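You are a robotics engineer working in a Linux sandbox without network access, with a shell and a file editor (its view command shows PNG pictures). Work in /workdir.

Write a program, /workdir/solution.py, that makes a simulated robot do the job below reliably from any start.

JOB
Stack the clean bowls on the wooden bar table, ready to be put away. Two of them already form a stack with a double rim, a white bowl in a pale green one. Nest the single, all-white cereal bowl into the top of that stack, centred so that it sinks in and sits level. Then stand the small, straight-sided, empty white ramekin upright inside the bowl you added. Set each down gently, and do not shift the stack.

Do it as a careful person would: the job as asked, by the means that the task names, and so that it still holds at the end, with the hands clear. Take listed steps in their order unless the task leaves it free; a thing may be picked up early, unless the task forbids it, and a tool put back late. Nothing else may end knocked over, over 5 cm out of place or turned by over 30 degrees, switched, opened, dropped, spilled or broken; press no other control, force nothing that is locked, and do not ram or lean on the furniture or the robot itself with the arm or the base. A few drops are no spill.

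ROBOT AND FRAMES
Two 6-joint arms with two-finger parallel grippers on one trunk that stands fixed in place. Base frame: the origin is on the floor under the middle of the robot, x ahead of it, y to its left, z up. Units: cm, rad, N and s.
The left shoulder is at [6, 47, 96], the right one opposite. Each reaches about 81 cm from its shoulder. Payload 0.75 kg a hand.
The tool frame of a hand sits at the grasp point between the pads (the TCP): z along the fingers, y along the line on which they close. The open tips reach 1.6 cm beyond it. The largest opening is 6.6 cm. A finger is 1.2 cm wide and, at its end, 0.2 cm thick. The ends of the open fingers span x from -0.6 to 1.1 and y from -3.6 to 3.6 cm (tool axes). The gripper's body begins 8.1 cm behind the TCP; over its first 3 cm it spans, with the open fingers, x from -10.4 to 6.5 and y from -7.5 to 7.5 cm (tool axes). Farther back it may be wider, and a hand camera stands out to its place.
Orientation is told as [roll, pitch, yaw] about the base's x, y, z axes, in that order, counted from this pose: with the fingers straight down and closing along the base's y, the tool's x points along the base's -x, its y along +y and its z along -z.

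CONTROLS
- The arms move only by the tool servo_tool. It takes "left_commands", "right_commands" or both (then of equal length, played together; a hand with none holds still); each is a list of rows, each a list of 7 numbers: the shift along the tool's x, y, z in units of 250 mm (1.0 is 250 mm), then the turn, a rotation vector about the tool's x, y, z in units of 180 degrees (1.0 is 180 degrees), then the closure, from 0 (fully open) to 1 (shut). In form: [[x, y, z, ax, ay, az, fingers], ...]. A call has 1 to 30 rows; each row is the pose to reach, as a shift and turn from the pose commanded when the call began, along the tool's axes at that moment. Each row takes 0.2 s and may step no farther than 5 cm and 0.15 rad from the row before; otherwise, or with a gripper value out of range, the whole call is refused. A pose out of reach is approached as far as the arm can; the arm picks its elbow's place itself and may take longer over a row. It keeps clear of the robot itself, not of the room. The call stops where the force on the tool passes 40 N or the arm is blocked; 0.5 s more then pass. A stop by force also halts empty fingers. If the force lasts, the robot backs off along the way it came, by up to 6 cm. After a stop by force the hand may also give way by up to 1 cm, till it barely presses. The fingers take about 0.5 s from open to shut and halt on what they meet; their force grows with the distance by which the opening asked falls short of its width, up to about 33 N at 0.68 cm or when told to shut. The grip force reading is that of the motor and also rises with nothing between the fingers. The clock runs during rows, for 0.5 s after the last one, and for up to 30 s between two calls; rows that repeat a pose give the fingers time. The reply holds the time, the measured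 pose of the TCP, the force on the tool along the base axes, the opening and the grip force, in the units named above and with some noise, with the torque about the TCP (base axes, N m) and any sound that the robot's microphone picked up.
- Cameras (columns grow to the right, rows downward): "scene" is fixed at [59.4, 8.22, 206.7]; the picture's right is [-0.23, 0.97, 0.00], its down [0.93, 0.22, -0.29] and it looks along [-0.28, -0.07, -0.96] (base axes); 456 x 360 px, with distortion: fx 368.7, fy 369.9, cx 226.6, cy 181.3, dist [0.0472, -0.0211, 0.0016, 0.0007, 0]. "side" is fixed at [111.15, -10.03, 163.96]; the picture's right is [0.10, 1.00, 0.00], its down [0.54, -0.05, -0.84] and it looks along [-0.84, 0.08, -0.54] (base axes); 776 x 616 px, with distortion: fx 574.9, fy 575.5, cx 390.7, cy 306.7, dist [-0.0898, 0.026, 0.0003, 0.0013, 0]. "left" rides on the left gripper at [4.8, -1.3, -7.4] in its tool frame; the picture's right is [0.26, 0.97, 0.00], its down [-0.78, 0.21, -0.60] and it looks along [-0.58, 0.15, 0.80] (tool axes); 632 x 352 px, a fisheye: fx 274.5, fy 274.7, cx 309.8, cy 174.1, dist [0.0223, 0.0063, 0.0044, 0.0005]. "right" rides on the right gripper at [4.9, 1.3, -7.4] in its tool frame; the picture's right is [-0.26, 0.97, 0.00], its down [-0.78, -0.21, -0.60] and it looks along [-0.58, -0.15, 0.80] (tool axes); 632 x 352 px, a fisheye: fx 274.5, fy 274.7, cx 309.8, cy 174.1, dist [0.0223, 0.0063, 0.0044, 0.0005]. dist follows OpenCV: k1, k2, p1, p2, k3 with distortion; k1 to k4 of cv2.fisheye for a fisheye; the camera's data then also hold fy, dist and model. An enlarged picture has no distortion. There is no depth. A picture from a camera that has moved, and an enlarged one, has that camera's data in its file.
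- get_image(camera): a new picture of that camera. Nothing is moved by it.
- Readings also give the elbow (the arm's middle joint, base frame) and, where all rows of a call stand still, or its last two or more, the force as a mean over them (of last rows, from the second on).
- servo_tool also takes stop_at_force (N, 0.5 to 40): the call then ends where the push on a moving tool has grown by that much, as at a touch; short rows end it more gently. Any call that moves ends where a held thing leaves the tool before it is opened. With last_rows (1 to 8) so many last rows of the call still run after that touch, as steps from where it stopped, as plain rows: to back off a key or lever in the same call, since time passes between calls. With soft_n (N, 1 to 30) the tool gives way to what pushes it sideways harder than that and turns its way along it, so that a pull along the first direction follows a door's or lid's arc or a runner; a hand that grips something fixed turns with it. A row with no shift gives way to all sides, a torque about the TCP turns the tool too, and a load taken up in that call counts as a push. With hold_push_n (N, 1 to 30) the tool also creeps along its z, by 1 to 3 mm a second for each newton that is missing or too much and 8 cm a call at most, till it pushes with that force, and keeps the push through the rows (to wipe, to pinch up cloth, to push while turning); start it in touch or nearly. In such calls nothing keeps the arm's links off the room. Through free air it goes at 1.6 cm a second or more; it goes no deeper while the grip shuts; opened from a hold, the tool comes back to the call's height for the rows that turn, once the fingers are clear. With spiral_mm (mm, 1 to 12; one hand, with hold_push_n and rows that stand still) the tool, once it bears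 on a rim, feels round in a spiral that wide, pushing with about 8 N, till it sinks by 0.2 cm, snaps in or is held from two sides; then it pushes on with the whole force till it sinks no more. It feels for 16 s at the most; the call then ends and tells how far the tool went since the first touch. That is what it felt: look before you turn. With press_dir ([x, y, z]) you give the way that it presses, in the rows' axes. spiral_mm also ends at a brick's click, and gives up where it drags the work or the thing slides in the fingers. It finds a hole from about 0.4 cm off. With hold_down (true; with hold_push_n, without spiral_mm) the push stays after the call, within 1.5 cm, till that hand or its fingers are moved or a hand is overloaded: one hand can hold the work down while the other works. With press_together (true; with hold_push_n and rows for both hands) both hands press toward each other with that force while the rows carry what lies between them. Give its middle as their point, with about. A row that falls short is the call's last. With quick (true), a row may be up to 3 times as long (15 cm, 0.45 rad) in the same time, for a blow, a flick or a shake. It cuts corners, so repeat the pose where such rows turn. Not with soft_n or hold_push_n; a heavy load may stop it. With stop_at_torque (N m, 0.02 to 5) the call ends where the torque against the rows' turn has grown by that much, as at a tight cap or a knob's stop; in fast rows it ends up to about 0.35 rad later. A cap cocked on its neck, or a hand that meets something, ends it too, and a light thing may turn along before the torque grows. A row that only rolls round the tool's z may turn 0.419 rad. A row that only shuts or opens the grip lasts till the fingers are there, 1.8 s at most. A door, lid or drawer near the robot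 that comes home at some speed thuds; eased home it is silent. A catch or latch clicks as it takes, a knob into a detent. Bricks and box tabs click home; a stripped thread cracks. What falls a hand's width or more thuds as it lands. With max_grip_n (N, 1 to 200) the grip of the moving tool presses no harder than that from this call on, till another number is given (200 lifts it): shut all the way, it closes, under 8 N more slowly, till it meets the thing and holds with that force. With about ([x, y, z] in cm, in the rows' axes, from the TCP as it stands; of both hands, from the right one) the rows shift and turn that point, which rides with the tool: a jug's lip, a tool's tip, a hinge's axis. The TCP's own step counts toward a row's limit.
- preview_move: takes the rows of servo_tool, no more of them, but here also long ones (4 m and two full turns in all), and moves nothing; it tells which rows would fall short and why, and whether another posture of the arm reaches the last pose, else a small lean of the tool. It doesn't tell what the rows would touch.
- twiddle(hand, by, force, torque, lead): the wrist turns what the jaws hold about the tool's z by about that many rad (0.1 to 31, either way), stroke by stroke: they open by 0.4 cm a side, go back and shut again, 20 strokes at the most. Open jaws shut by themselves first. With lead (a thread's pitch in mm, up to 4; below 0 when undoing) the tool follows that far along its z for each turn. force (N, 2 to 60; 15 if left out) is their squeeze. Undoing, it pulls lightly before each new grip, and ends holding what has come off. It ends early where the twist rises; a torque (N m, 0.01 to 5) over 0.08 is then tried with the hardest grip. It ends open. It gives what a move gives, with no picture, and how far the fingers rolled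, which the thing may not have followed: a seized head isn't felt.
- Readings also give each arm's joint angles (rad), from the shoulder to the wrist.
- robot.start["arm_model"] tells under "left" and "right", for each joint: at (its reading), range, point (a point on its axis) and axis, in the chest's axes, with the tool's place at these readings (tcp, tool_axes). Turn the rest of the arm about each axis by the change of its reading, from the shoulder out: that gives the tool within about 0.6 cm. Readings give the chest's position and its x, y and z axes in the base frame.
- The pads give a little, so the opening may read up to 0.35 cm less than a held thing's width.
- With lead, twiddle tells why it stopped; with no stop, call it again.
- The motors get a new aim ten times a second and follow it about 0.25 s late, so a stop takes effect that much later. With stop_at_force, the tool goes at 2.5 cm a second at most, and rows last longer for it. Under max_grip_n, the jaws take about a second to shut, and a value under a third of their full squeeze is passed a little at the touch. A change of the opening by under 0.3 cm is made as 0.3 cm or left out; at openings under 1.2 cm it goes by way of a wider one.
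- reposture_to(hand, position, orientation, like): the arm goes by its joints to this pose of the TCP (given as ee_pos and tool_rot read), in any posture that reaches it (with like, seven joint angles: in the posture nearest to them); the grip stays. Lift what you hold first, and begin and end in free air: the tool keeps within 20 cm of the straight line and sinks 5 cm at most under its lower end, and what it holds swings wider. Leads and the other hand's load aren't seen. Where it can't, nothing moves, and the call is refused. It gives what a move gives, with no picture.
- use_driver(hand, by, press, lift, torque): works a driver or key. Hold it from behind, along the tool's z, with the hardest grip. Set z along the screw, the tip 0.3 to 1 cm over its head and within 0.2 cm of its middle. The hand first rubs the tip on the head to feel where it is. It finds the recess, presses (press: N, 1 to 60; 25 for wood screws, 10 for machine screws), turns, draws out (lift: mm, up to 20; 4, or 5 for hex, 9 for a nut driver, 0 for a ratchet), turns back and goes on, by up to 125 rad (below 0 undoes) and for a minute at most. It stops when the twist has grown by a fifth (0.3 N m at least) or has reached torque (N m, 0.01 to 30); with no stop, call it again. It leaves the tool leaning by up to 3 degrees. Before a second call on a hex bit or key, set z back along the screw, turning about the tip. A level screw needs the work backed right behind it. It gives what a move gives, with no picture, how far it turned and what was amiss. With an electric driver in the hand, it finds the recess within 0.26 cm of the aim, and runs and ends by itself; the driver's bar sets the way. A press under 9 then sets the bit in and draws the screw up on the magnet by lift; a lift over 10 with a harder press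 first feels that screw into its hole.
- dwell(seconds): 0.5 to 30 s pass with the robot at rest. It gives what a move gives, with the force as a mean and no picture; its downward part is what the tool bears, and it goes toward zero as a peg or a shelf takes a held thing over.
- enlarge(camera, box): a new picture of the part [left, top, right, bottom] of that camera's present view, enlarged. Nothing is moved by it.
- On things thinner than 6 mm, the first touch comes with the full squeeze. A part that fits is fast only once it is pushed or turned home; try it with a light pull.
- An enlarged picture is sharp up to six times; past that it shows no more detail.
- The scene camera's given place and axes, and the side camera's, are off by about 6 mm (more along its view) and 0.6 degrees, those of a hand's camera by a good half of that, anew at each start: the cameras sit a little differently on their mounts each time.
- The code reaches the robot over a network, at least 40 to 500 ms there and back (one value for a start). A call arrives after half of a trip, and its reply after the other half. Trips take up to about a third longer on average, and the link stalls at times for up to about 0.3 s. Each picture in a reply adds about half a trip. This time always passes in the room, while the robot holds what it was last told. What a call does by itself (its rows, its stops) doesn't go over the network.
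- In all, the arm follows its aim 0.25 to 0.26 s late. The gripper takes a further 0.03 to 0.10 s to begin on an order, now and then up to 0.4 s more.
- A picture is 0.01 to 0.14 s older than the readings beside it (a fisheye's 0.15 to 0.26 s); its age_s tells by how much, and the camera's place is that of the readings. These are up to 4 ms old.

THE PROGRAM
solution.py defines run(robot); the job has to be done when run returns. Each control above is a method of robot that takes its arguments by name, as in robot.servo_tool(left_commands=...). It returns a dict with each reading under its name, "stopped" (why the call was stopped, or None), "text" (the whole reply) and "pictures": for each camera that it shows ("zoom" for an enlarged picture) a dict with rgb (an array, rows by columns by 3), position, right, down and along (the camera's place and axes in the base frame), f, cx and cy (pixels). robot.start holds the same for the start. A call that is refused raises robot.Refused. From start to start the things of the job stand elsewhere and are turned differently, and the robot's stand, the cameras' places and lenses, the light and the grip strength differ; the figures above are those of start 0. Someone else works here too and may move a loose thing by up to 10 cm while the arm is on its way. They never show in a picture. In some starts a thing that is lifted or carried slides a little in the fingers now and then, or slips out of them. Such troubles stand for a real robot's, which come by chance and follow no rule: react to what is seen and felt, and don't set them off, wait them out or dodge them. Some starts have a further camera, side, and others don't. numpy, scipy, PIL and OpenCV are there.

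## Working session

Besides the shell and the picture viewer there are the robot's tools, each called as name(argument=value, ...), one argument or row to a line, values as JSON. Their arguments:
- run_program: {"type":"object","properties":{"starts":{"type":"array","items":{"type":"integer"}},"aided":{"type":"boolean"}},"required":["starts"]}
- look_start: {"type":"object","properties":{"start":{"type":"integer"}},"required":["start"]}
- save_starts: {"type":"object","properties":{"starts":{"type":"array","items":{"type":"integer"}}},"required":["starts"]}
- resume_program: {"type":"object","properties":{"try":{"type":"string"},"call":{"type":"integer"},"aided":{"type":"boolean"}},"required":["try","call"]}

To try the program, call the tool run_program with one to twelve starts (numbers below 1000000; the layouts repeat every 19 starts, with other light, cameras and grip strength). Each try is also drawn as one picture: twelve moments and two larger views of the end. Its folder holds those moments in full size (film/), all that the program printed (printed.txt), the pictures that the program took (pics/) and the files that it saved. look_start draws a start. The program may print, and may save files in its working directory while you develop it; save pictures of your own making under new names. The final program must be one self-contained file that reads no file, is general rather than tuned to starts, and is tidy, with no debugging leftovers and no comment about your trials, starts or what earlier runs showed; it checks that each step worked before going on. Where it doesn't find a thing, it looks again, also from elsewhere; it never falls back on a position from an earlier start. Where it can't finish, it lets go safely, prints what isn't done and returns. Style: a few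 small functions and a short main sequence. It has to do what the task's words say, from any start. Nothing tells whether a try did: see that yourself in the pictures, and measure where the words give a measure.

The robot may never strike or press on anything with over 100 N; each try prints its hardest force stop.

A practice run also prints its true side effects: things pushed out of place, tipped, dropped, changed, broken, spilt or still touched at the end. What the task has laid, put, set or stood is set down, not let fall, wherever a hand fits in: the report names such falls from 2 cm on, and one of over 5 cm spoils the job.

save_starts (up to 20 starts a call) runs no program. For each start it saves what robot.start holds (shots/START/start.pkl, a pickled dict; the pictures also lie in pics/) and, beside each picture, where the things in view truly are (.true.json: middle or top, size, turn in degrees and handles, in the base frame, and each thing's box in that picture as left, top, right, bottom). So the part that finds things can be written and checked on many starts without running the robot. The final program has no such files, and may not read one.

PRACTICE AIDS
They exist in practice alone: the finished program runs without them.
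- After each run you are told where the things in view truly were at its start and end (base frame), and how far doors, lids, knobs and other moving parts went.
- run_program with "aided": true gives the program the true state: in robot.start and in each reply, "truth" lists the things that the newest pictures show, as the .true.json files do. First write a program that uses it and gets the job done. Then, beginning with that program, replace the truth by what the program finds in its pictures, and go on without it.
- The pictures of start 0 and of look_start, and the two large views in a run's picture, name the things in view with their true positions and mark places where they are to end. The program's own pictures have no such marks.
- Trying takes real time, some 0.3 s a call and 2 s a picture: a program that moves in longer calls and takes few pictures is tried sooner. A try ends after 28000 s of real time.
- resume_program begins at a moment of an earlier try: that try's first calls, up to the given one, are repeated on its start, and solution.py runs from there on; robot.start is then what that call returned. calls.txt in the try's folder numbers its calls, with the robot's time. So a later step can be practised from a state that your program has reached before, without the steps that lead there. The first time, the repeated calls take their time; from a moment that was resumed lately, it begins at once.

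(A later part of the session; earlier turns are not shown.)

```bash
cd /workdir; f=runs/010_start13/trace.txt; grep -v "outline\[view" $f | grep -v " lower n3" | grep -v "withdraw" | sed 's/ share [0-9.]* / /; s/ q6 [-0-9.]*//; s/stopped in row/STOP row/; s/; the commanded.*//' | cut -c1-190 | awk 'NR>10' | grep -v "^#.* pick\|^#.* centre\|fit.centre" | head -120
```

```text
  fit[true_up] stack ri#14 c[ 48.02   6.7  107.33] n[-0.  0.] dg0.4 [0.67] | true [46.0, 7.0, 104.0] t0 y90.0 err [ 2.02 -0.3   0.23] 
  swing 0 pitch 11
  fit[pick] bowl le#16 c[ 32.31 -16.11 106.7 ] n[-0.    0.02] dg2.6 [0.62] | true [32.6, -16.3, 103.1] t0 y98.0 err [-0.29  0.14  0.5 ] 
  fit[pick] bowl le#18 c[ 32.4  -16.12 106.62] n[-0.    0.02] dg0.1 [0.62] | true [32.6, -16.3, 103.1] t0 y98.0 err [-0.19  0.12  0.42] 
  fit[pick] bowl le#20 c[ 32.4  -16.09 106.66] n[0.   0.02] dg0.0 [0.57] | true [32.6, -16.3, 103.1] t0 y98.0 err [-0.2   0.14  0.46] 
  fit[pick] bowl le#25 c[ 32.42 -16.07 106.64] n[0.   0.02] dg0.0 [0.53] | true [32.6, -16.3, 103.1] t0 y98.0 err [-0.18  0.17  0.44] 
#26 t35.1 take n4 d[0. 0. 0.] r0 p[29.65, -9.44, 106.61] F[2.5, -5.9, 3.2] w0.34 g33.0 
#27 t37.2 take n7 d[ 0.01 -1.73 -2.45] r3 p[29.74, -9.59, 108.32] F[-4.9, 11.5, -11.5] w0.34 g33.1 
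  fit[take] bowl sc,si,ri#30 c[ 34.61 -16.11 109.08] n[-0.11  0.19] dg2.4 [0.88 0.71 0.38] | true [32.6, -16.9, 106.1] t13 y95.0 err [ 2.34  0.2  -0.04] 
#31 t42.6 carry n13 d[ -7.93   0.34 -10.56] r10 p[34.85, -0.65, 115.12] F[1.5, -2.6, -11.6] w0.34 g33.1 
  fit[carry] bowl sc,si,ri#34 c[ 40.83  -6.76 115.85] n[-0.09  0.17] dg0.6 [0.75 0.7  0.26] | true [38.9, -7.4, 112.8] t11 y106.0 err [2.2  0.1  0.01] 
#35 t47.9 carry n13 d[-11.51   4.73  -5.48] r18 p[40.82, 11.64, 116.79] F[-0.4, -1.7, -11.0] w0.34 g32.9 
  fit[carry] bowl sc,si,ri#38 c[ 48.13   6.55 116.28] n[0.01 0.03] dg0.7 [0.69 0.87 0.31] | true [46.0, 6.5, 113.2] t1 y120.0 err [ 2.1  -0.03 -0.02] 
  fit[carry] stack sc,si,ri#41 c[ 48.12   6.98 107.1 ] n[-0. -0.] dg0.0 [0.46 0.45 0.28] | true [46.0, 7.0, 104.0] t0 y90.0 err [ 2.13 -0.02 -0.  ] 
  fit[set_down] bowl sc,si,ri#69 c[ 48.06   7.01 108.64] n[-0.01  0.01] dg0.1 [0.92 0.93 0.38] | true [46.0, 7.0, 105.5] t1 y120.0 err [ 2.1  -0.03  0.04] sage [45.9, 7.0, 104.1] y90.0
#70 t82.2 set_down n2 d[0. 0. 0.] r0 p[40.64, 12.16, 109.38] F[10.6, -8.8, 5.4] w1.39 g0.1 
  fit[set_down] bowl sc,si,ri#73 c[ 48.1    6.97 108.59] n[-0.01  0.01] dg0.1 [0.93 0.93 0.44] | true [46.0, 7.0, 105.5] t0 y120.0 err [ 2.12 -0.05 -0.01] sage [46.0, 7.0, 104.1] y89.0
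#74 t86.0 take n4 d[0. 0. 0.] r0 p[40.62, 12.16, 109.42] F[6.6, -7.0, 1.2] w0.34 g32.3 
#75 t88.2 take n7 d[ 0.06 -1.3  -2.7 ] r0 p[40.33, 12.46, 112.77] F[-9.4, 11.5, -14.2] w0.34 g33.0 
  fit[take] bowl sc,si,ri#78 c[ 47.78   7.32 112.05] n[-0.02  0.01] dg0.1 [0.84 0.92 0.36] | true [45.7, 7.3, 108.9] t1 y120.0 err [ 2.13 -0.02  0.05] 
  fit[set_down] bowl sc,si,ri#103 c[ 48.15   6.86 108.95] n[-0.01  0.02] dg0.3 [0.87 0.93 0.39] | true [46.1, 6.8, 105.8] t1 y111.0 err [2.09 0.   0.05] sage [46.0, 6.9, 104.1] y87.0
#104 t114.1 set_down n2 d[0. 0. 0.] r0 p[41.64, 12.76, 109.74] F[6.8, -6.3, 3.2] w1.39 g0.2 
  fit[set_down] bowl sc,si,ri#107 c[ 48.12   6.89 108.91] n[-0.01  0.02] dg0.1 [0.87 0.94 0.41] | true [46.0, 6.9, 105.8] t1 y111.0 err [ 2.16 -0.08  0.01] sage [46.0, 6.9, 104.1] y87.0
#108 t118.2 take n4 d[0. 0. 0.] r0 p[41.64, 12.78, 109.78] F[6.5, -5.0, 2.1] w0.34 g33.2 
#109 t120.4 take n7 d[ 0.07 -1.24 -2.73] r0 p[41.35, 13.0, 113.29] F[-13.0, 12.2, -15.3] w0.34 g33.4 
  fit[take] bowl sc,si,ri#112 c[ 47.93   7.03 112.27] n[ 0.01 -0.  ] dg0.4 [0.78 0.92 0.38] | true [45.8, 7.1, 109.2] t0 y111.0 err [ 2.1  -0.07 -0.03] 
  fit[set_down] bowl sc,si,ri#142 c[ 48.13   6.92 108.97] n[-0.01  0.02] dg0.0 [0.85 0.93 0.4 ] | true [46.0, 6.9, 105.9] t1 y102.0 err [ 2.16 -0.03 -0.03] sage [46.0, 6.9, 104.1] y87.0
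#143 t153.2 set_down n2 d[0. 0. 0.] r0 p[42.36, 13.47, 109.89] F[-4.2, 3.3, -8.5] w1.39 g0.0 
  fit[set_down] bowl sc,si,ri#146 c[ 48.15   6.9  108.95] n[-0.    0.01] dg0.0 [0.87 0.94 0.41] | true [46.0, 6.9, 105.8] t1 y102.0 err [ 2.17 -0.04  0.05] sage [46.0, 6.9, 104.1] y87.0
#147 t157.3 take n4 d[0. 0. 0.] r0 p[42.46, 13.45, 109.97] F[10.9, -8.1, 6.6] w0.34 g32.4 
#148 t159.5 take n7 d[ 0.04 -1.33 -2.69] r0 p[42.12, 13.73, 113.52] F[-14.8, 11.5, -15.8] w0.34 g32.8 
  fit[take] bowl sc,si,ri#151 c[ 47.82   7.1  112.41] n[-0. -0.] dg0.4 [0.84 0.93 0.32] | true [45.7, 7.1, 109.3] t0 y102.0 err [2.12 0.01 0.01] 
  fit[set_down] bowl sc,si,ri#179 c[ 48.08   6.85 108.38] n[-0.    0.01] dg0.2 [0.93 0.93 0.42] | true [46.0, 6.8, 105.3] t0 y128.0 err [ 2.08  0.02 -0.02] sage [45.9, 6.9, 104.1] y89.0
#180 t192.2 set_down n2 d[0. 0. 0.] r0 p[39.99, 11.34, 109.4] F[7.3, -7.9, 3.9] w1.39 g0.1 
  fit[set_down] bowl sc,si,ri#183 c[ 48.07   6.86 108.18] n[-0.  0.] dg0.2 [0.94 0.93 0.47] | true [45.9, 6.9, 105.1] t0 y125.0 err [ 2.17 -0.05 -0.02] sage [45.9, 6.9, 104.1] y89.0
  fit[locate] bowl sc,si,ri#191 c[ 48.06   6.86 108.18] n[-0.  0.] dg0.9 [0.99 0.99 0.57] | true [45.9, 6.9, 105.1] t0 y125.0 err [ 2.17 -0.05 -0.02] 
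  swing 0 pitch 0
  fit[pick] ramekin le#193 c[ 31.47   4.39 104.82] n[0.   0.02] dg2.3 [0.96] | true [31.6, 4.4, 102.1] t0 y-177.0 err [-0.14 -0.06  0.6 ] 
  fit[pick] ramekin le#195 c[ 31.63   4.49 104.81] n[0.01 0.01] dg0.2 [0.74] | true [31.6, 4.4, 102.1] t0 y-177.0 err [0.01 0.06 0.59] 
  fit[pick] ramekin le#197 c[ 31.65   4.51 104.79] n[0.   0.02] dg0.0 [0.71] | true [31.6, 4.4, 102.1] t0 y-177.0 err [0.05 0.08 0.58] 
  fit[pick] ramekin le#204 c[ 31.64   4.56 104.79] n[0.   0.02] dg0.0 [0.74] | true [31.6, 4.4, 102.1] t0 y-177.0 err [0.04 0.12 0.57] 
#205 t229.6 take n4 d[0. 0. 0.] r0 p[27.44, 4.19, 104.6] F[0.1, 1.6, 5.4] w0.7 g33.3 
#206 t231.7 take n7 d[ 1.96  0.02 -2.27] r0 p[27.49, 4.15, 106.53] F[-5.1, 7.6, -7.6] w0.7 g33.1 
  fit[take] ramekin sc,si,ri#209 c[ 33.45   4.06 106.28] n[-0.04  0.01] dg1.9 [0.69 0.01 0.58] | true [31.3, 4.0, 104.2] t1 y179.0 err [ 2.23  0.04 -0.04] 
#210 t236.9 carry n9 d[ 5.6   0.17 -6.5 ] r3 p[27.34, 4.2, 115.64] F[-7.9, 12.3, -10.5] w0.7 g33.3 
  fit[carry] ramekin sc,si,ri#213 c[ 33.21   4.17 115.17] n[-0.    0.01] dg0.1 [0.68 0.03 0.66] | true [31.1, 4.2, 113.1] t1 y-179.0 err [ 2.12 -0.05 -0.05] 
#214 t242.8 carry n14 d[  0.76 -15.06   0.27] r14 p[42.23, 5.27, 115.17] F[-16.2, 13.2, -13.0] w0.32 g33.7 
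  fit[carry] ramekin sc,si,ri#217 c[ 48.24   5.57 114.72] n[-0.02  0.24] dg1.1 [0.47 0.57 0.23] | true [46.2, 5.1, 112.5] t14 y-178.0 err [ 2.08 -0.04  0.16] 
  fit[carry] bowl sc,si,ri#220 c[ 48.07   6.84 108.2 ] n[0. 0.] dg0.0 [0.65 0.72 0.21] | true [45.9, 6.9, 105.1] t0 y125.0 err [ 2.16 -0.07 -0.  ] 
  fit[set_down] ramekin sc,si,ri#240 c[ 48.19   6.63 107.96] n[ 0.01 -0.01] dg0.1 [0.72 0.67 0.28] | true [46.1, 6.7, 105.7] t1 y-179.0 err [ 2.07 -0.04  0.14] sage [45.9, 6.9, 104.1] y89.0
#241 t270.7 set_down n2 d[0. 0. 0.] r0 p[42.07, 6.2, 108.42] F[-8.2, 8.0, -9.1] w1.43 g0.0 
  fit[set_down] ramekin sc,si,ri#244 c[ 48.03   6.88 107.73] n[-0.03  0.06] dg0.4 [0.7  0.65 0.29] | true [46.0, 6.8, 105.5] t4 y-179.0 err [ 2.1  -0.05  0.12] sage [45.9, 6.9, 104.1] y89.0
#245 t274.9 take n4 d[0. 0. 0.] r0 p[42.11, 6.22, 108.5] F[1.5, -0.3, 1.8] w0.29 g32.9 
#246 t277.0 take n7 d[ 1.21  0.01 -2.75] r3 p[42.16, 6.16, 110.88] F[3.0, -2.1, 0.2] w0.29 g33.0 
  fit[take] ramekin sc,si,ri#249 c[ 48.13   6.7  110.06] n[-0.03  0.1 ] dg0.6 [0.71 0.62 0.29] | true [46.1, 6.5, 107.8] t6 y180.0 err [ 2.1  -0.02  0.15] 
>>> Looking again: a move was stopped: STOP row 1 (left hand): the held thing left the tool
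  fit[locate] ramekin sc,si,ri#258 c[ 48.12   6.89 107.71] n[0.17 0.11] dg1.0 [0.97 0.89 0.49] | true [45.6, 6.7, 105.5] t12 y-175.0 err [ 2.15 -0.04  0.14] 
  swing -60 pitch 19
  fit[pick] ramekin le#260 c[ 46.1    7.06 108.21] n[0.15 0.13] dg2.1 [0.94] | true [45.6, 6.7, 105.5] t12 y-175.0 err [0.19 0.09 0.63] 
  fit[pick] ramekin le#262 c[ 46.14   7.1  108.31] n[0.16 0.14] dg0.1 [0.79] | true [45.6, 6.7, 105.5] t12 y-175.0 err [0.21 0.11 0.74] 
  fit[pick] ramekin le#265 c[ 46.13   7.15 108.31] n[0.16 0.14] dg0.1 [0.62] | true [45.6, 6.7, 105.5] t12 y-175.0 err [0.18 0.16 0.74] 
  fit[pick] ramekin le#274 c[ 46.05   7.29 108.35] n[0.14 0.16] dg0.2 [0.61] | true [45.6, 6.8, 105.5] t11 y-174.0 err [0.15 0.14 0.78] 
  fit[pick] ramekin le#279 c[ 46.01   7.34 108.4 ] n[0.13 0.17] dg0.1 [0.62] | true [45.5, 6.8, 105.6] t11 y-174.0 err [0.23 0.17 0.73] 
  fit[pick] ramekin le#282 c[ 46.     7.37 108.42] n[0.13 0.18] dg0.0 [0.6] | true [45.5, 6.8, 105.6] t12 y-174.0 err [0.22 0.18 0.75] 
  fit[pick] ramekin le#285 c[ 45.99   7.37 108.41] n[0.13 0.18] dg0.0 [0.61] | true [45.5, 6.8, 105.6] t12 y-174.0 err [0.23 0.18 0.75] 
  fit[pick] ramekin le#288 c[ 46.     7.37 108.41] n[0.13 0.19] dg0.0 [0.61] | true [45.5, 6.8, 105.6] t12 y-174.0 err [0.24 0.17 0.75] 
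  fit[pick] ramekin le#292 c[ 45.97   7.41 108.47] n[0.12 0.19] dg0.1 [0.62] | true [45.5, 6.8, 105.7] t12 y-173.0 err [0.22 0.2  0.7 ] 
>>> Looking again: the fingers could not be set on the ramekin.
  fit[locate] ramekin sc,si,ri#303 c[ 46.85   7.11 107.7 ] n[0.19 0.04] dg1.6 [0.99 0.77 0.55] | true [44.3, 7.0, 105.5] t12 y164.0 err [2.15 0.02 0.12] sage [44.7, 7.1, 104.1] y69.0
  swing -60 pitch 19
  fit[pick] ramekin le#305 c[ 44.82   7.25 108.24] n[0.17 0.06] dg2.1 [0.97] | true [44.3, 7.0, 105.5] t12 y164.0 err [0.15 0.11 0.66] 
  fit[pick] ramekin le#307 c[ 44.84   7.29 108.29] n[0.18 0.07] dg0.1 [0.82] | true [44.3, 7.0, 105.5] t12 y164.0 err [0.15 0.14 0.71] 
  fit[pick] ramekin le#310 c[ 44.83   7.31 108.29] n[0.19 0.07] dg0.0 [0.63] | true [44.3, 7.0, 105.5] t12 y164.0 err [0.13 0.15 0.72] 
  fit[pick] ramekin le#316 c[ 44.85   7.37 108.28] n[0.18 0.08] dg0.1 [0.59] | true [44.3, 7.1, 105.5] t12 y165.0 err [0.16 0.1  0.7 ] 
  fit[pick] ramekin le#324 c[ 44.13   8.4  108.71] n[0.09 0.2 ] dg1.3 [0.65] | true [43.8, 7.8, 105.9] t12 y164.0 err [0.14 0.17 0.74] 
  fit[pick] ramekin le#326 c[ 44.27   8.07 108.59] n[0.12 0.16] dg0.4 [0.6] | true [43.9, 7.6, 105.8] t11 y163.0 err [0.11 0.14 0.71] 
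  fit[pick] ramekin le#333 c[ 43.95   8.6  108.76] n[0.08 0.22] dg0.6 [0.66] | true [43.6, 8.0, 106.0] t12 y163.0 err [0.18 0.13 0.69] 
#334 t401.9 take n4 d[0. 0. 0.] r0 p[41.48, 11.13, 108.1] F[10.3, -6.6, 11.0] w0.32 g32.6 
#335 t404.0 take n7 d[ 2.36 -0.27 -1.83] r2 p[41.51, 11.38, 110.11] F[-0.1, 0.7, 0.6] w0.29 g33.0 
  fit[take] ramekin sc,si,ri#338 c[ 46.07   8.26 109.99] n[0.11 0.21] dg1.8 [0.65 0.6  0.24] | true [43.7, 7.9, 107.8] t13 y163.0 err [ 2.14 -0.08  0.13] 
#339 t410.1 carry n13 d[ 6.38 -3.85  0.73] r63 p[41.45, 5.51, 113.38] F[0.3, 2.6, -8.1] w0.29 g32.9 
  fit[carry] ramekin sc,si,ri#342 c[ 47.31   6.14 113.1 ] n[ 0. -0.] dg2.2 [0.65 0.56 0.11] | true [45.2, 6.2, 110.8] t1 y-135.0 err [ 2.1  -0.05  0.18] 
#343 t414.2 carry n4 d[ 0.64 -0.95 -1.42] r1 p[41.78, 6.13, 115.96] F[-10.2, 8.5, -13.3] w0.29 g32.3 
  fit[carry] ramekin sc,si,ri#346 c[ 47.7    6.75 115.76] n[-0.01  0.01] dg0.1 [0.36 0.64 0.07] | true [45.6, 6.8, 113.5] t1 y-134.0 err [ 2.13 -0.07  0.14] 
  fit[carry] bowl sc,si,ri#349 c[ 47.12   7.45 107.7 ] n[-0.  0.] dg1.2 [0.47 0.08 0.07] | true [44.4, 7.2, 105.1] t0 y103.0 err [ 2.72  0.24 -0.5 ] 
#350 t421.7 carry n14 d[-11.23   5.97  -7.62] r1 p[31.5, 16.39, 114.67] F[9.0, -9.5, 7.3] w0.29 g32.9 
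  fit[carry] ramekin sc,si,ri#353 c[ 37.34  17.04 113.41] n[-0.01  0.03] dg1.0 [0.73 0.06 0.66] | true [35.3, 17.1, 111.5] t1 y-135.0 err [ 2.05 -0.13 -0.2 ] 
  fit[search] bowl sc#355 c[ 43.89 -26.19 105.83] n[ 0. -0.] dg0.6 [0.12] | true [44.4, 7.2, 105.1] t0 y103.0 err [ -0.51 -33.38  -2.37] 
  fit[search] bowl sc#356 c[ 43.74  42.01 105.54] n[-0. -0.] dg0.9 [0.14] | true [44.4, 7.2, 105.1] t0 y103.0 err [-0.65 34.81 -2.66] 
  fit[search] bowl si#358 c[ 21.17  41.33 106.29] n[ 0.01 -0.01] dg0.5 [0.16] | true [44.4, 7.2, 105.1] t0 y103.0 err [-23.25  34.15  -1.91] 
  fit[search] bowl ri#360 c[ 22.03  38.01 105.13] n[0.01 0.01] dg1.9 [0.13] | true [44.4, 7.2, 105.1] t0 y103.0 err [-22.42  30.79  -3.07] 
  fit[search] bowl ri#361 c[ 17.76  45.22 106.49] n[0. 0.] dg0.5 [0.24] | true [44.4, 7.2, 105.1] t0 y103.0 err [-26.64  38.01  -1.71] 
>>> Looking again: the bowl is not to be seen.
  fit[locate] ramekin sc,si,ri#381 c[ 46.46   7.38 107.68] n[0.15 0.16] dg2.0 [0.98 0.95 0.5 ] | true [44.0, 7.1, 105.5] t12 y159.0 err [ 2.14 -0.06  0.12] sage [44.2, 7.3, 104.1] y64.0
  swing -60 pitch 9
  fit[pick] ramekin le#383 c[ 44.49   7.51 108.28] n[0.13 0.18] dg2.1 [0.95] | true [44.0, 7.1, 105.5] t12 y159.0 err [0.22 0.03 0.71] 
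  fit[pick] ramekin le#385 c[ 44.46   7.59 108.28] n[0.14 0.19] dg0.1 [0.77] | true [44.0, 7.1, 105.5] t12 y159.0 err [0.17 0.09 0.72] 
  fit[pick] ramekin le#388 c[ 44.37   7.36 108.19] n[0.1  0.15] dg0.3 [0.59] | true [44.0, 7.1, 105.5] t12 y159.0 err [ 0.16 -0.05  0.6 ] 
  fit[pick] ramekin le#397 c[ 44.32   7.5  108.27] n[0.09 0.15] dg0.2 [0.57] | true [44.0, 7.2, 105.5] t12 y160.0 err [ 0.13 -0.03  0.68] 
  fit[pick] ramekin le#401 c[ 44.31   7.54 108.32] n[0.08 0.16] dg0.1 [0.57] | true [43.9, 7.2, 105.6] t13 y161.0 err [0.23 0.01 0.63] 
  fit[pick] ramekin le#405 c[ 44.22   7.56 108.34] n[0.06 0.17] dg0.1 [0.55] | true [43.9, 7.2, 105.6] t13 y161.0 err [0.19 0.01 0.65] 
  fit[pick] ramekin le#409 c[ 44.25   7.57 108.34] n[0.06 0.18] dg0.0 [0.54] | true [43.9, 7.2, 105.6] t13 y161.0 err [ 0.22 -0.01  0.66] 
  fit[pick] ramekin le#412 c[ 44.22   7.55 108.34] n[0.06 0.18] dg0.0 [0.54] | true [43.9, 7.2, 105.6] t13 y161.0 err [ 0.19 -0.04  0.66] 
  fit[pick] ramekin le#415 c[ 44.22   7.61 108.37] n[0.06 0.2 ] dg0.1 [0.55] | true [43.9, 7.2, 105.6] t13 y162.0 err [0.2  0.   0.69] 
>>> Looking again: the fingers could not be set on the ramekin.
  fit[locate] ramekin sc,si,ri#427 c[ 45.62   8.48 107.66] n[0.14 0.11] dg3.1 [0.98 0.66 0.66] | true [43.2, 8.3, 105.5] t10 y150.0 err [ 2.13 -0.05  0.08] sage [43.4, 8.5, 104.1] y56.0
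  swing 0 pitch 0
  fit[pick] ramekin le#429 c[ 43.44   8.52 108.13] n[0.15 0.12] dg2.2 [0.88] | true [43.2, 8.3, 105.5] t10 y150.0 err [-0.06 -0.03  0.55] 
  fit[pick] ramekin le#431 c[ 43.57   8.62 108.16] n[0.15 0.11] dg0.2 [0.74] | true [43.2, 8.3, 105.5] t10 y150.0 err [0.05 0.09 0.58] 
  fit[pick] ramekin le#434 c[ 43.58   8.69 108.11] n[0.15 0.11] dg0.1 [0.64] | true [43.2, 8.3, 105.5] t10 y150.0 err [0.07 0.16 0.53] 
  fit[pick] ramekin le#442 c[ 43.57   8.66 108.12] n[0.14 0.11] dg0.0 [0.65] | true [43.2, 8.3, 105.5] t10 y150.0 err [0.07 0.12 0.54] 
#443 t554.8 take n4 d[0. 0. 0.] r0 p[39.9, 7.68, 108.57] F[-2.7, 3.7, 1.9] w0.7 g33.2 
#444 t556.9 take n7 d[ 2.02  0.55 -2.15] r0 p[39.84, 7.71, 110.95] F[-12.7, 10.0, -8.8] w0.7 g33.1 
  fit[take] ramekin sc,si,ri#447 c[ 45.6    8.35 110.17] n[0.12 0.1 ] dg1.9 [0.74 0.62 0.14] | true [43.2, 8.2, 107.9] t9 y148.0 err [ 2.15 -0.06  0.18] 
#448 t561.1 carry n5 d[ 2.56  0.79 -2.61] r9 p[39.93, 7.63, 114.77] F[-11.8, 11.6, -11.1] w0.69 g32.5 
  fit[carry] ramekin sc,si,ri#451 c[ 45.73   8.36 114.51] n[-0.02  0.01] dg0.2 [0.7  0.38 0.07] | true [43.6, 8.4, 112.3] t0 y149.0 err [ 2.17 -0.06  0.09] 
#452 t565.1 carry n5 d[ 1.97 -1.62  1.23] r1 p[42.06, 5.85, 115.0] F[-14.9, 12.9, -13.4] w0.69 g32.8 
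  fit[carry] ramekin sc,si,ri#455 c[ 47.84   6.56 114.71] n[-0.01  0.  ] dg0.0 [0.68 0.32 0.15] | true [45.7, 6.6, 112.4] t1 y149.0 err [ 2.16 -0.04  0.19] 
  fit[carry] bowl sc,si,ri#458 c[ 48.22   6.97 108.49] n[-0.01  0.01] dg0.4 [0.05 0.05 0.05] | true [43.4, 8.5, 105.1] t0 y92.0 err [ 4.84 -1.56  0.29] 
#459 t572.4 carry n14 d[-10.84   6.17  -8.28] r1 p[31.77, 16.1, 114.28] F[8.8, -9.9, 6.7] w0.29 g32.7 
```

View /workdir/runs/010_start13/film.png

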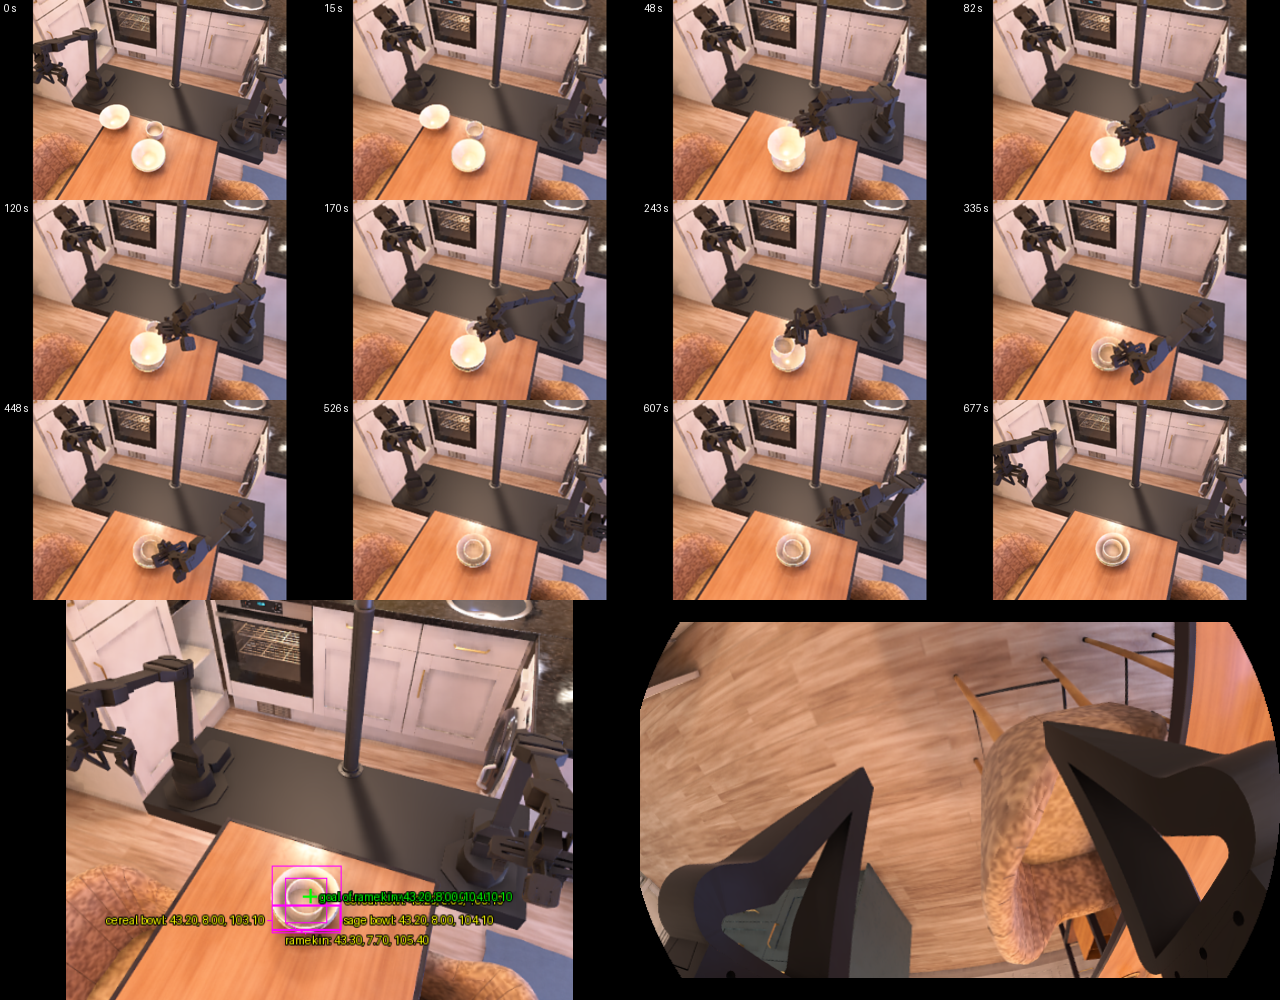

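```bash
cd /workdir/dev; ls -la; cat vision.py
```

```text
total 128
drwxr-xr-x 2 agent agent  4096 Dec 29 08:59 .
drwxr-xr-x 7 agent agent  4096 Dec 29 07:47 ..
-rw-r--r-- 1 agent agent  3221 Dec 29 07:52 cal.py
-rw-r--r-- 1 agent agent   919 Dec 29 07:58 dbg.py
-rw-r--r-- 1 agent agent  1391 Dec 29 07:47 exp1.py
-rw-r--r-- 1 agent agent  4591 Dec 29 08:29 exp_yaw.py
-rw-r--r-- 1 agent agent  1669 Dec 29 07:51 geo1.py
-rw-r--r-- 1 agent agent  3044 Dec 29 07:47 lib0.py
-rw-r--r-- 1 agent agent   604 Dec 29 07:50 mont.py
-rw-r--r-- 1 agent agent 15770 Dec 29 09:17 motion.py
-rw-r--r-- 1 agent agent 10503 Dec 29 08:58 motion_old.py
-rw-r--r-- 1 agent agent   704 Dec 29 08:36 q1.py
-rw-r--r-- 1 agent agent  1166 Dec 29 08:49 q2.py
-rw-r--r-- 1 agent agent  1190 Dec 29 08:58 q3.py
-rw-r--r-- 1 agent agent  1440 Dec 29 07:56 reach.py
-rw-r--r-- 1 agent agent   643 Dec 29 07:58 t1.py
-rw-r--r-- 1 agent agent  1520 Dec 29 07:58 t2.py
-rw-r--r-- 1 agent agent   639 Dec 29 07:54 tips0.py
-rw-r--r-- 1 agent agent  3311 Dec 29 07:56 tips1.py
-rw-r--r-- 1 agent agent  9254 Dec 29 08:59 vision.py
-rw-r--r-- 1 agent agent  8041 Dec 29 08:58 vision_old.py
-rw-r--r-- 1 agent agent  4380 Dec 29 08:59 wrap.py
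"""Nest the single cereal bowl in the stack of two, then stand the ramekin inside it.

Every vessel is located by fitting a circle of known size to its rim. The left hand works and
steers its grasps by its own camera; the right hand's camera and the fixed ones guide the
setting down. Lengths are in cm, angles in rad, places in the base frame.
"""
from collections import namedtuple
from contextlib import suppress

import cv2
import numpy as np
from scipy.optimize import least_squares
from scipy.spatial.transform import Rotation

UP = np.array([0.0, 0.0, 1.0])
TABLE = 100.0

# edges: radii of the rim's edges, negative where the brighter side is the outer one.
Vessel = namedtuple("Vessel", "name edges height")
BOWL = Vessel("bowl", (7.35,), 6.2)
STACK = Vessel("stack", (7.35, 6.98), 7.1)
RAMEKIN = Vessel("ramekin", (4.29, -3.87), 4.25)
Rim = namedtuple("Rim", "centre normal")

# What each vessel goes into, and how far its rim then lies above that one's.
SEATS = {BOWL: (STACK, 1.0), RAMEKIN: (BOWL, -0.45)}

# The fingers pinch the wall at this radius: they slope with it, lean along it and reach so deep.
Grip = namedtuple("Grip", "radius slope lean depth most_swing")
GRIPS = {BOWL: Grip(7.2, np.radians(25), 0.0, 1.3, 60), RAMEKIN: Grip(4.08, 0.0, np.radians(40), 1.6, 20)}

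OPEN = 6.6    # the fingers' widest opening
HAND = 20.0   # from the wrist to the grasp point
REACH = 57.0  # the farthest from the shoulder that the wrist moves well
HAND_CORNERS = np.array([[0.3, 3.6, 1.6], [0, 5.2, -2], [0, 6.8, -5], [-3, 7.5, -8.1], [3, 7.5, -8.1],
                         [-10.4, 2.2, -8.1], [6.5, 2.5, -7.4]])

# From here the right hand's camera looks down on the table, clear of the left arm.
POST, POST_TURN = np.array([29.0, -20.0, 141.0]), [0.66, 1.01, -1.22]

# Corners of an open finger's outline in the tool frame, as the hand's camera sees it.
FINGER = np.array([[-0.73, 3.36, -1.4], [-0.18, 3.36, 1.6], [0.8, 3.36, 1.6],
                   [0.8, 3.56, 1.6], [1.46, 4.67, -1.4]])


class Trouble(Exception):
    """A step didn't work."""


# ---------------------------------------------------------------- geometry

def unit(v):
    return v / np.linalg.norm(v, axis=-1, keepdims=True)


def turn(rotvec):
    return Rotation.from_rotvec(rotvec).as_matrix()


def orientation(roll_pitch_yaw):
    """The tool's axes as columns."""
    return Rotation.from_euler("xyz", roll_pitch_yaw).as_matrix() * [-1, 1, -1]


def turn_between(a, b):
    """The smallest rotation that takes direction a to direction b."""
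    return Rotation.align_vectors([b], [a])[0].as_matrix()


def tilt(rim):
    return np.arccos(np.clip(rim.normal[2], -1, 1))


def gap(a, b):
    """Distance between two places, seen from above."""
    return np.linalg.norm((a - b)[:2])


# ---------------------------------------------------------------- seeing

class View:
    """A picture with its camera. An outline is an array of short strokes (pairs of points)
    that run with the brighter side on their left."""

    def __init__(self, picture):
        self.lens = picture
        self.position = np.array(picture["position"], float)
        self.axes = np.array([picture[k] for k in ("right", "down", "along")], float)
        self.grey = picture["rgb"].astype(np.float32) @ np.float32([0.25, 0.25, 0.5])

    def pixels(self, points):
        x, y, z = np.moveaxis((points - self.position) @ self.axes.T, -1, 0)
        k, r = self.lens.get("dist"), np.hypot(x, y) + 1e-9
        if self.lens.get("model") == "fisheye":
            angle = np.arctan2(r, z)
            stretch = angle * np.polyval([*k[::-1], 1], angle ** 2) / r
            x, y = x * stretch, y * stretch
        else:
            x, y = x / np.maximum(z, 1), y / np.maximum(z, 1)
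            if k is not None:
                r2 = np.minimum(x * x + y * y, 1.5)
                stretch = 1 + k[0] * r2 + k[1] * r2 ** 2 + 2 * (k[2] * y + k[3] * x)
                x, y = x * stretch + k[3] * r2, y * stretch + k[2] * r2
        f = self.lens["f"]
        return np.stack([f * x + self.lens["cx"], self.lens.get("fy", f) * y + self.lens["cy"]], -1)

    def scale(self, point):
        """Pixels per cm at that point."""
        return self.lens["f"] / np.linalg.norm(point - self.position)

    def trace(self, outline):
        """The strokes' pixels, their directions toward the brighter side, and their lengths."""
        ends = self.pixels(outline)
        along = ends[..., 1, :] - ends[..., 0, :] + 1e-9
        return ends[..., 0, :], unit(along)[..., ::-1] * [1, -1], np.linalg.norm(along, axis=-1)

    def contrast(self, pixels, bright, blur):
        """The step in brightness at these pixels, toward bright and across it."""
        soft = cv2.GaussianBlur(self.grey, (0, 0), blur)
        slope = np.dstack(np.gradient(soft)[::-1]) * 2.5 * blur
        step = cv2.remap(slope, pixels.astype(np.float32), None, cv2.INTER_CUBIC)
        return (step * bright).sum(-1), (step[..., ::-1] * bright * [1, -1]).sum(-1)

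    def match(self, outlines, blur, faint=10):
        """How well each outline lies on edges, from 0 to 1."""
        pixels, bright, length = self.trace(outlines)
        step, across = self.contrast(pixels, bright, max(blur, 0.8))
        clear = np.maximum(step - abs(across), 0) / (np.hypot(step, across) + faint)
        return np.average(clear, -1, np.sqrt(length))

    def edges(self, outline, reach):
        """The edge beside each stroke: its pixel, its direction and whether there is one."""
        pixels, bright, _ = self.trace(outline)
        line = pixels[:, None] + np.linspace(-reach, reach, 41)[:, None] * bright[:, None]
        step, across = self.contrast(line, bright[:, None], 1.0)
        peak = np.arange(len(line)), step.argmax(1)
        there = (peak[1] % 40 > 0) & (step[peak] > 4) & (step[peak] > 2 * abs(across[peak]))
        return line[peak], bright, there


def fit_outline(views, outline, origin, shift, spin=(0, 0, 0)):
    """Move an outline onto the views' edges, by up to about shift along each axis and spin
    about each axis through origin. Gives the shift, the turn and the share that fits."""
    limit = np.r_[np.ones(3) * shift, spin] + 1e-6
    middle, lever = outline.mean((0, 1)), np.linalg.norm(outline - origin, axis=-1).mean()

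    def placed(moves, strokes):
        points = (strokes.reshape(-1, 3) - origin) @ turn(moves[:, 3:]).transpose(0, 2, 1)
        return (points + origin + moves[:, None, :3]).reshape(len(moves), -1, 2, 3)

    random = np.random.default_rng(0)
    moves = random.uniform(-limit, limit, (4000, 6))
    blur = np.clip(max(shift, max(spin) * lever) / 6, 0.12, 0.8)
    while blur > 0.03:
        outlines = placed(moves, outline[::3])
        score = np.mean([v.match(outlines, blur * v.scale(middle)) for v in views], 0)
        best = moves[np.argsort(0.01 * ((moves / limit) ** 2).sum(1) - score)[:30]]
        step = np.minimum(limit / 2, blur / np.repeat([1, lever], 3))
        moves = np.vstack([best, best.repeat(40, 0) + random.normal(0, step, (1200, 6))])
        blur *= 0.7

    def misses(move):
        strokes = placed(move[None], outline)[0]
        return np.concatenate([((v.pixels(strokes[:, 0]) - pixel) * bright).sum(1)[there]
                               for v, (pixel, bright, there) in zip(views, found)])

    move = best[0]
    for reach in (3, 3, 2.5, 2, 2, 2):
        found = [v.edges(placed(move[None], outline)[0], reach) for v in views]
        weight = 1 / np.hypot(1, misses(move) * 3 / reach)
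        move = least_squares(lambda m: np.r_[weight * misses(m), m / limit], move, x_scale=limit).x
    share = (abs(misses(move)) < 1.2).sum() / (len(outline) * len(views))
    return move[:3], turn(move[3:]), share


def rim_outline(edges, count=120):
    angle = np.linspace(0, 2 * np.pi, count, endpoint=False)[:, None]
    rings = [(abs(r), angle + [0, np.sign(r) * 0.002]) for r in edges]
    return np.vstack([r * np.stack([np.cos(a), np.sin(a), 0 * a], -1) for r, a in rings])


def fit_rim(views, vessel, guess, shift, lean):
    """The vessel's rim near the guess, and the share of it that the views bear out."""
    outline = guess.centre + rim_outline(vessel.edges) @ turn_between(UP, guess.normal).T
    moved, turned, share = fit_outline(views, outline, guess.centre, shift, (lean, lean, 0))
    return Rim(guess.centre + moved, turned @ guess.normal), share


def finger_outline():
    strokes = np.array([[a + t * (b - a), a + (t + 0.01) * (b - a)]
                        for a, b in (FINGER[[0, 1]], FINGER[[1, 2]], FINGER[[3, 4]])
                        for t in np.linspace(0.15, 0.85, 21)])
    return np.vstack([strokes, strokes[:, ::-1] * [1, -1, 1]])


def circles(view, vessel, count):
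    """The likeliest places of such a rim on the table before the robot."""
    grid = np.mgrid[18:76:0.5, -40:46:0.5].reshape(2, -1).T
    places = np.c_[grid, np.full(len(grid), TABLE + vessel.height)]
    outlines = places[:, None, None] + rim_outline(vessel.edges[:1], 36)
    score = view.match(outlines, 0.3 * view.scale(places.mean(0)), faint=30)
    best = []
    for _ in range(count):
        best.append(places[score.argmax()])
        score[np.linalg.norm(places - best[-1], axis=1) < vessel.edges[0]] = -1
    return best
```

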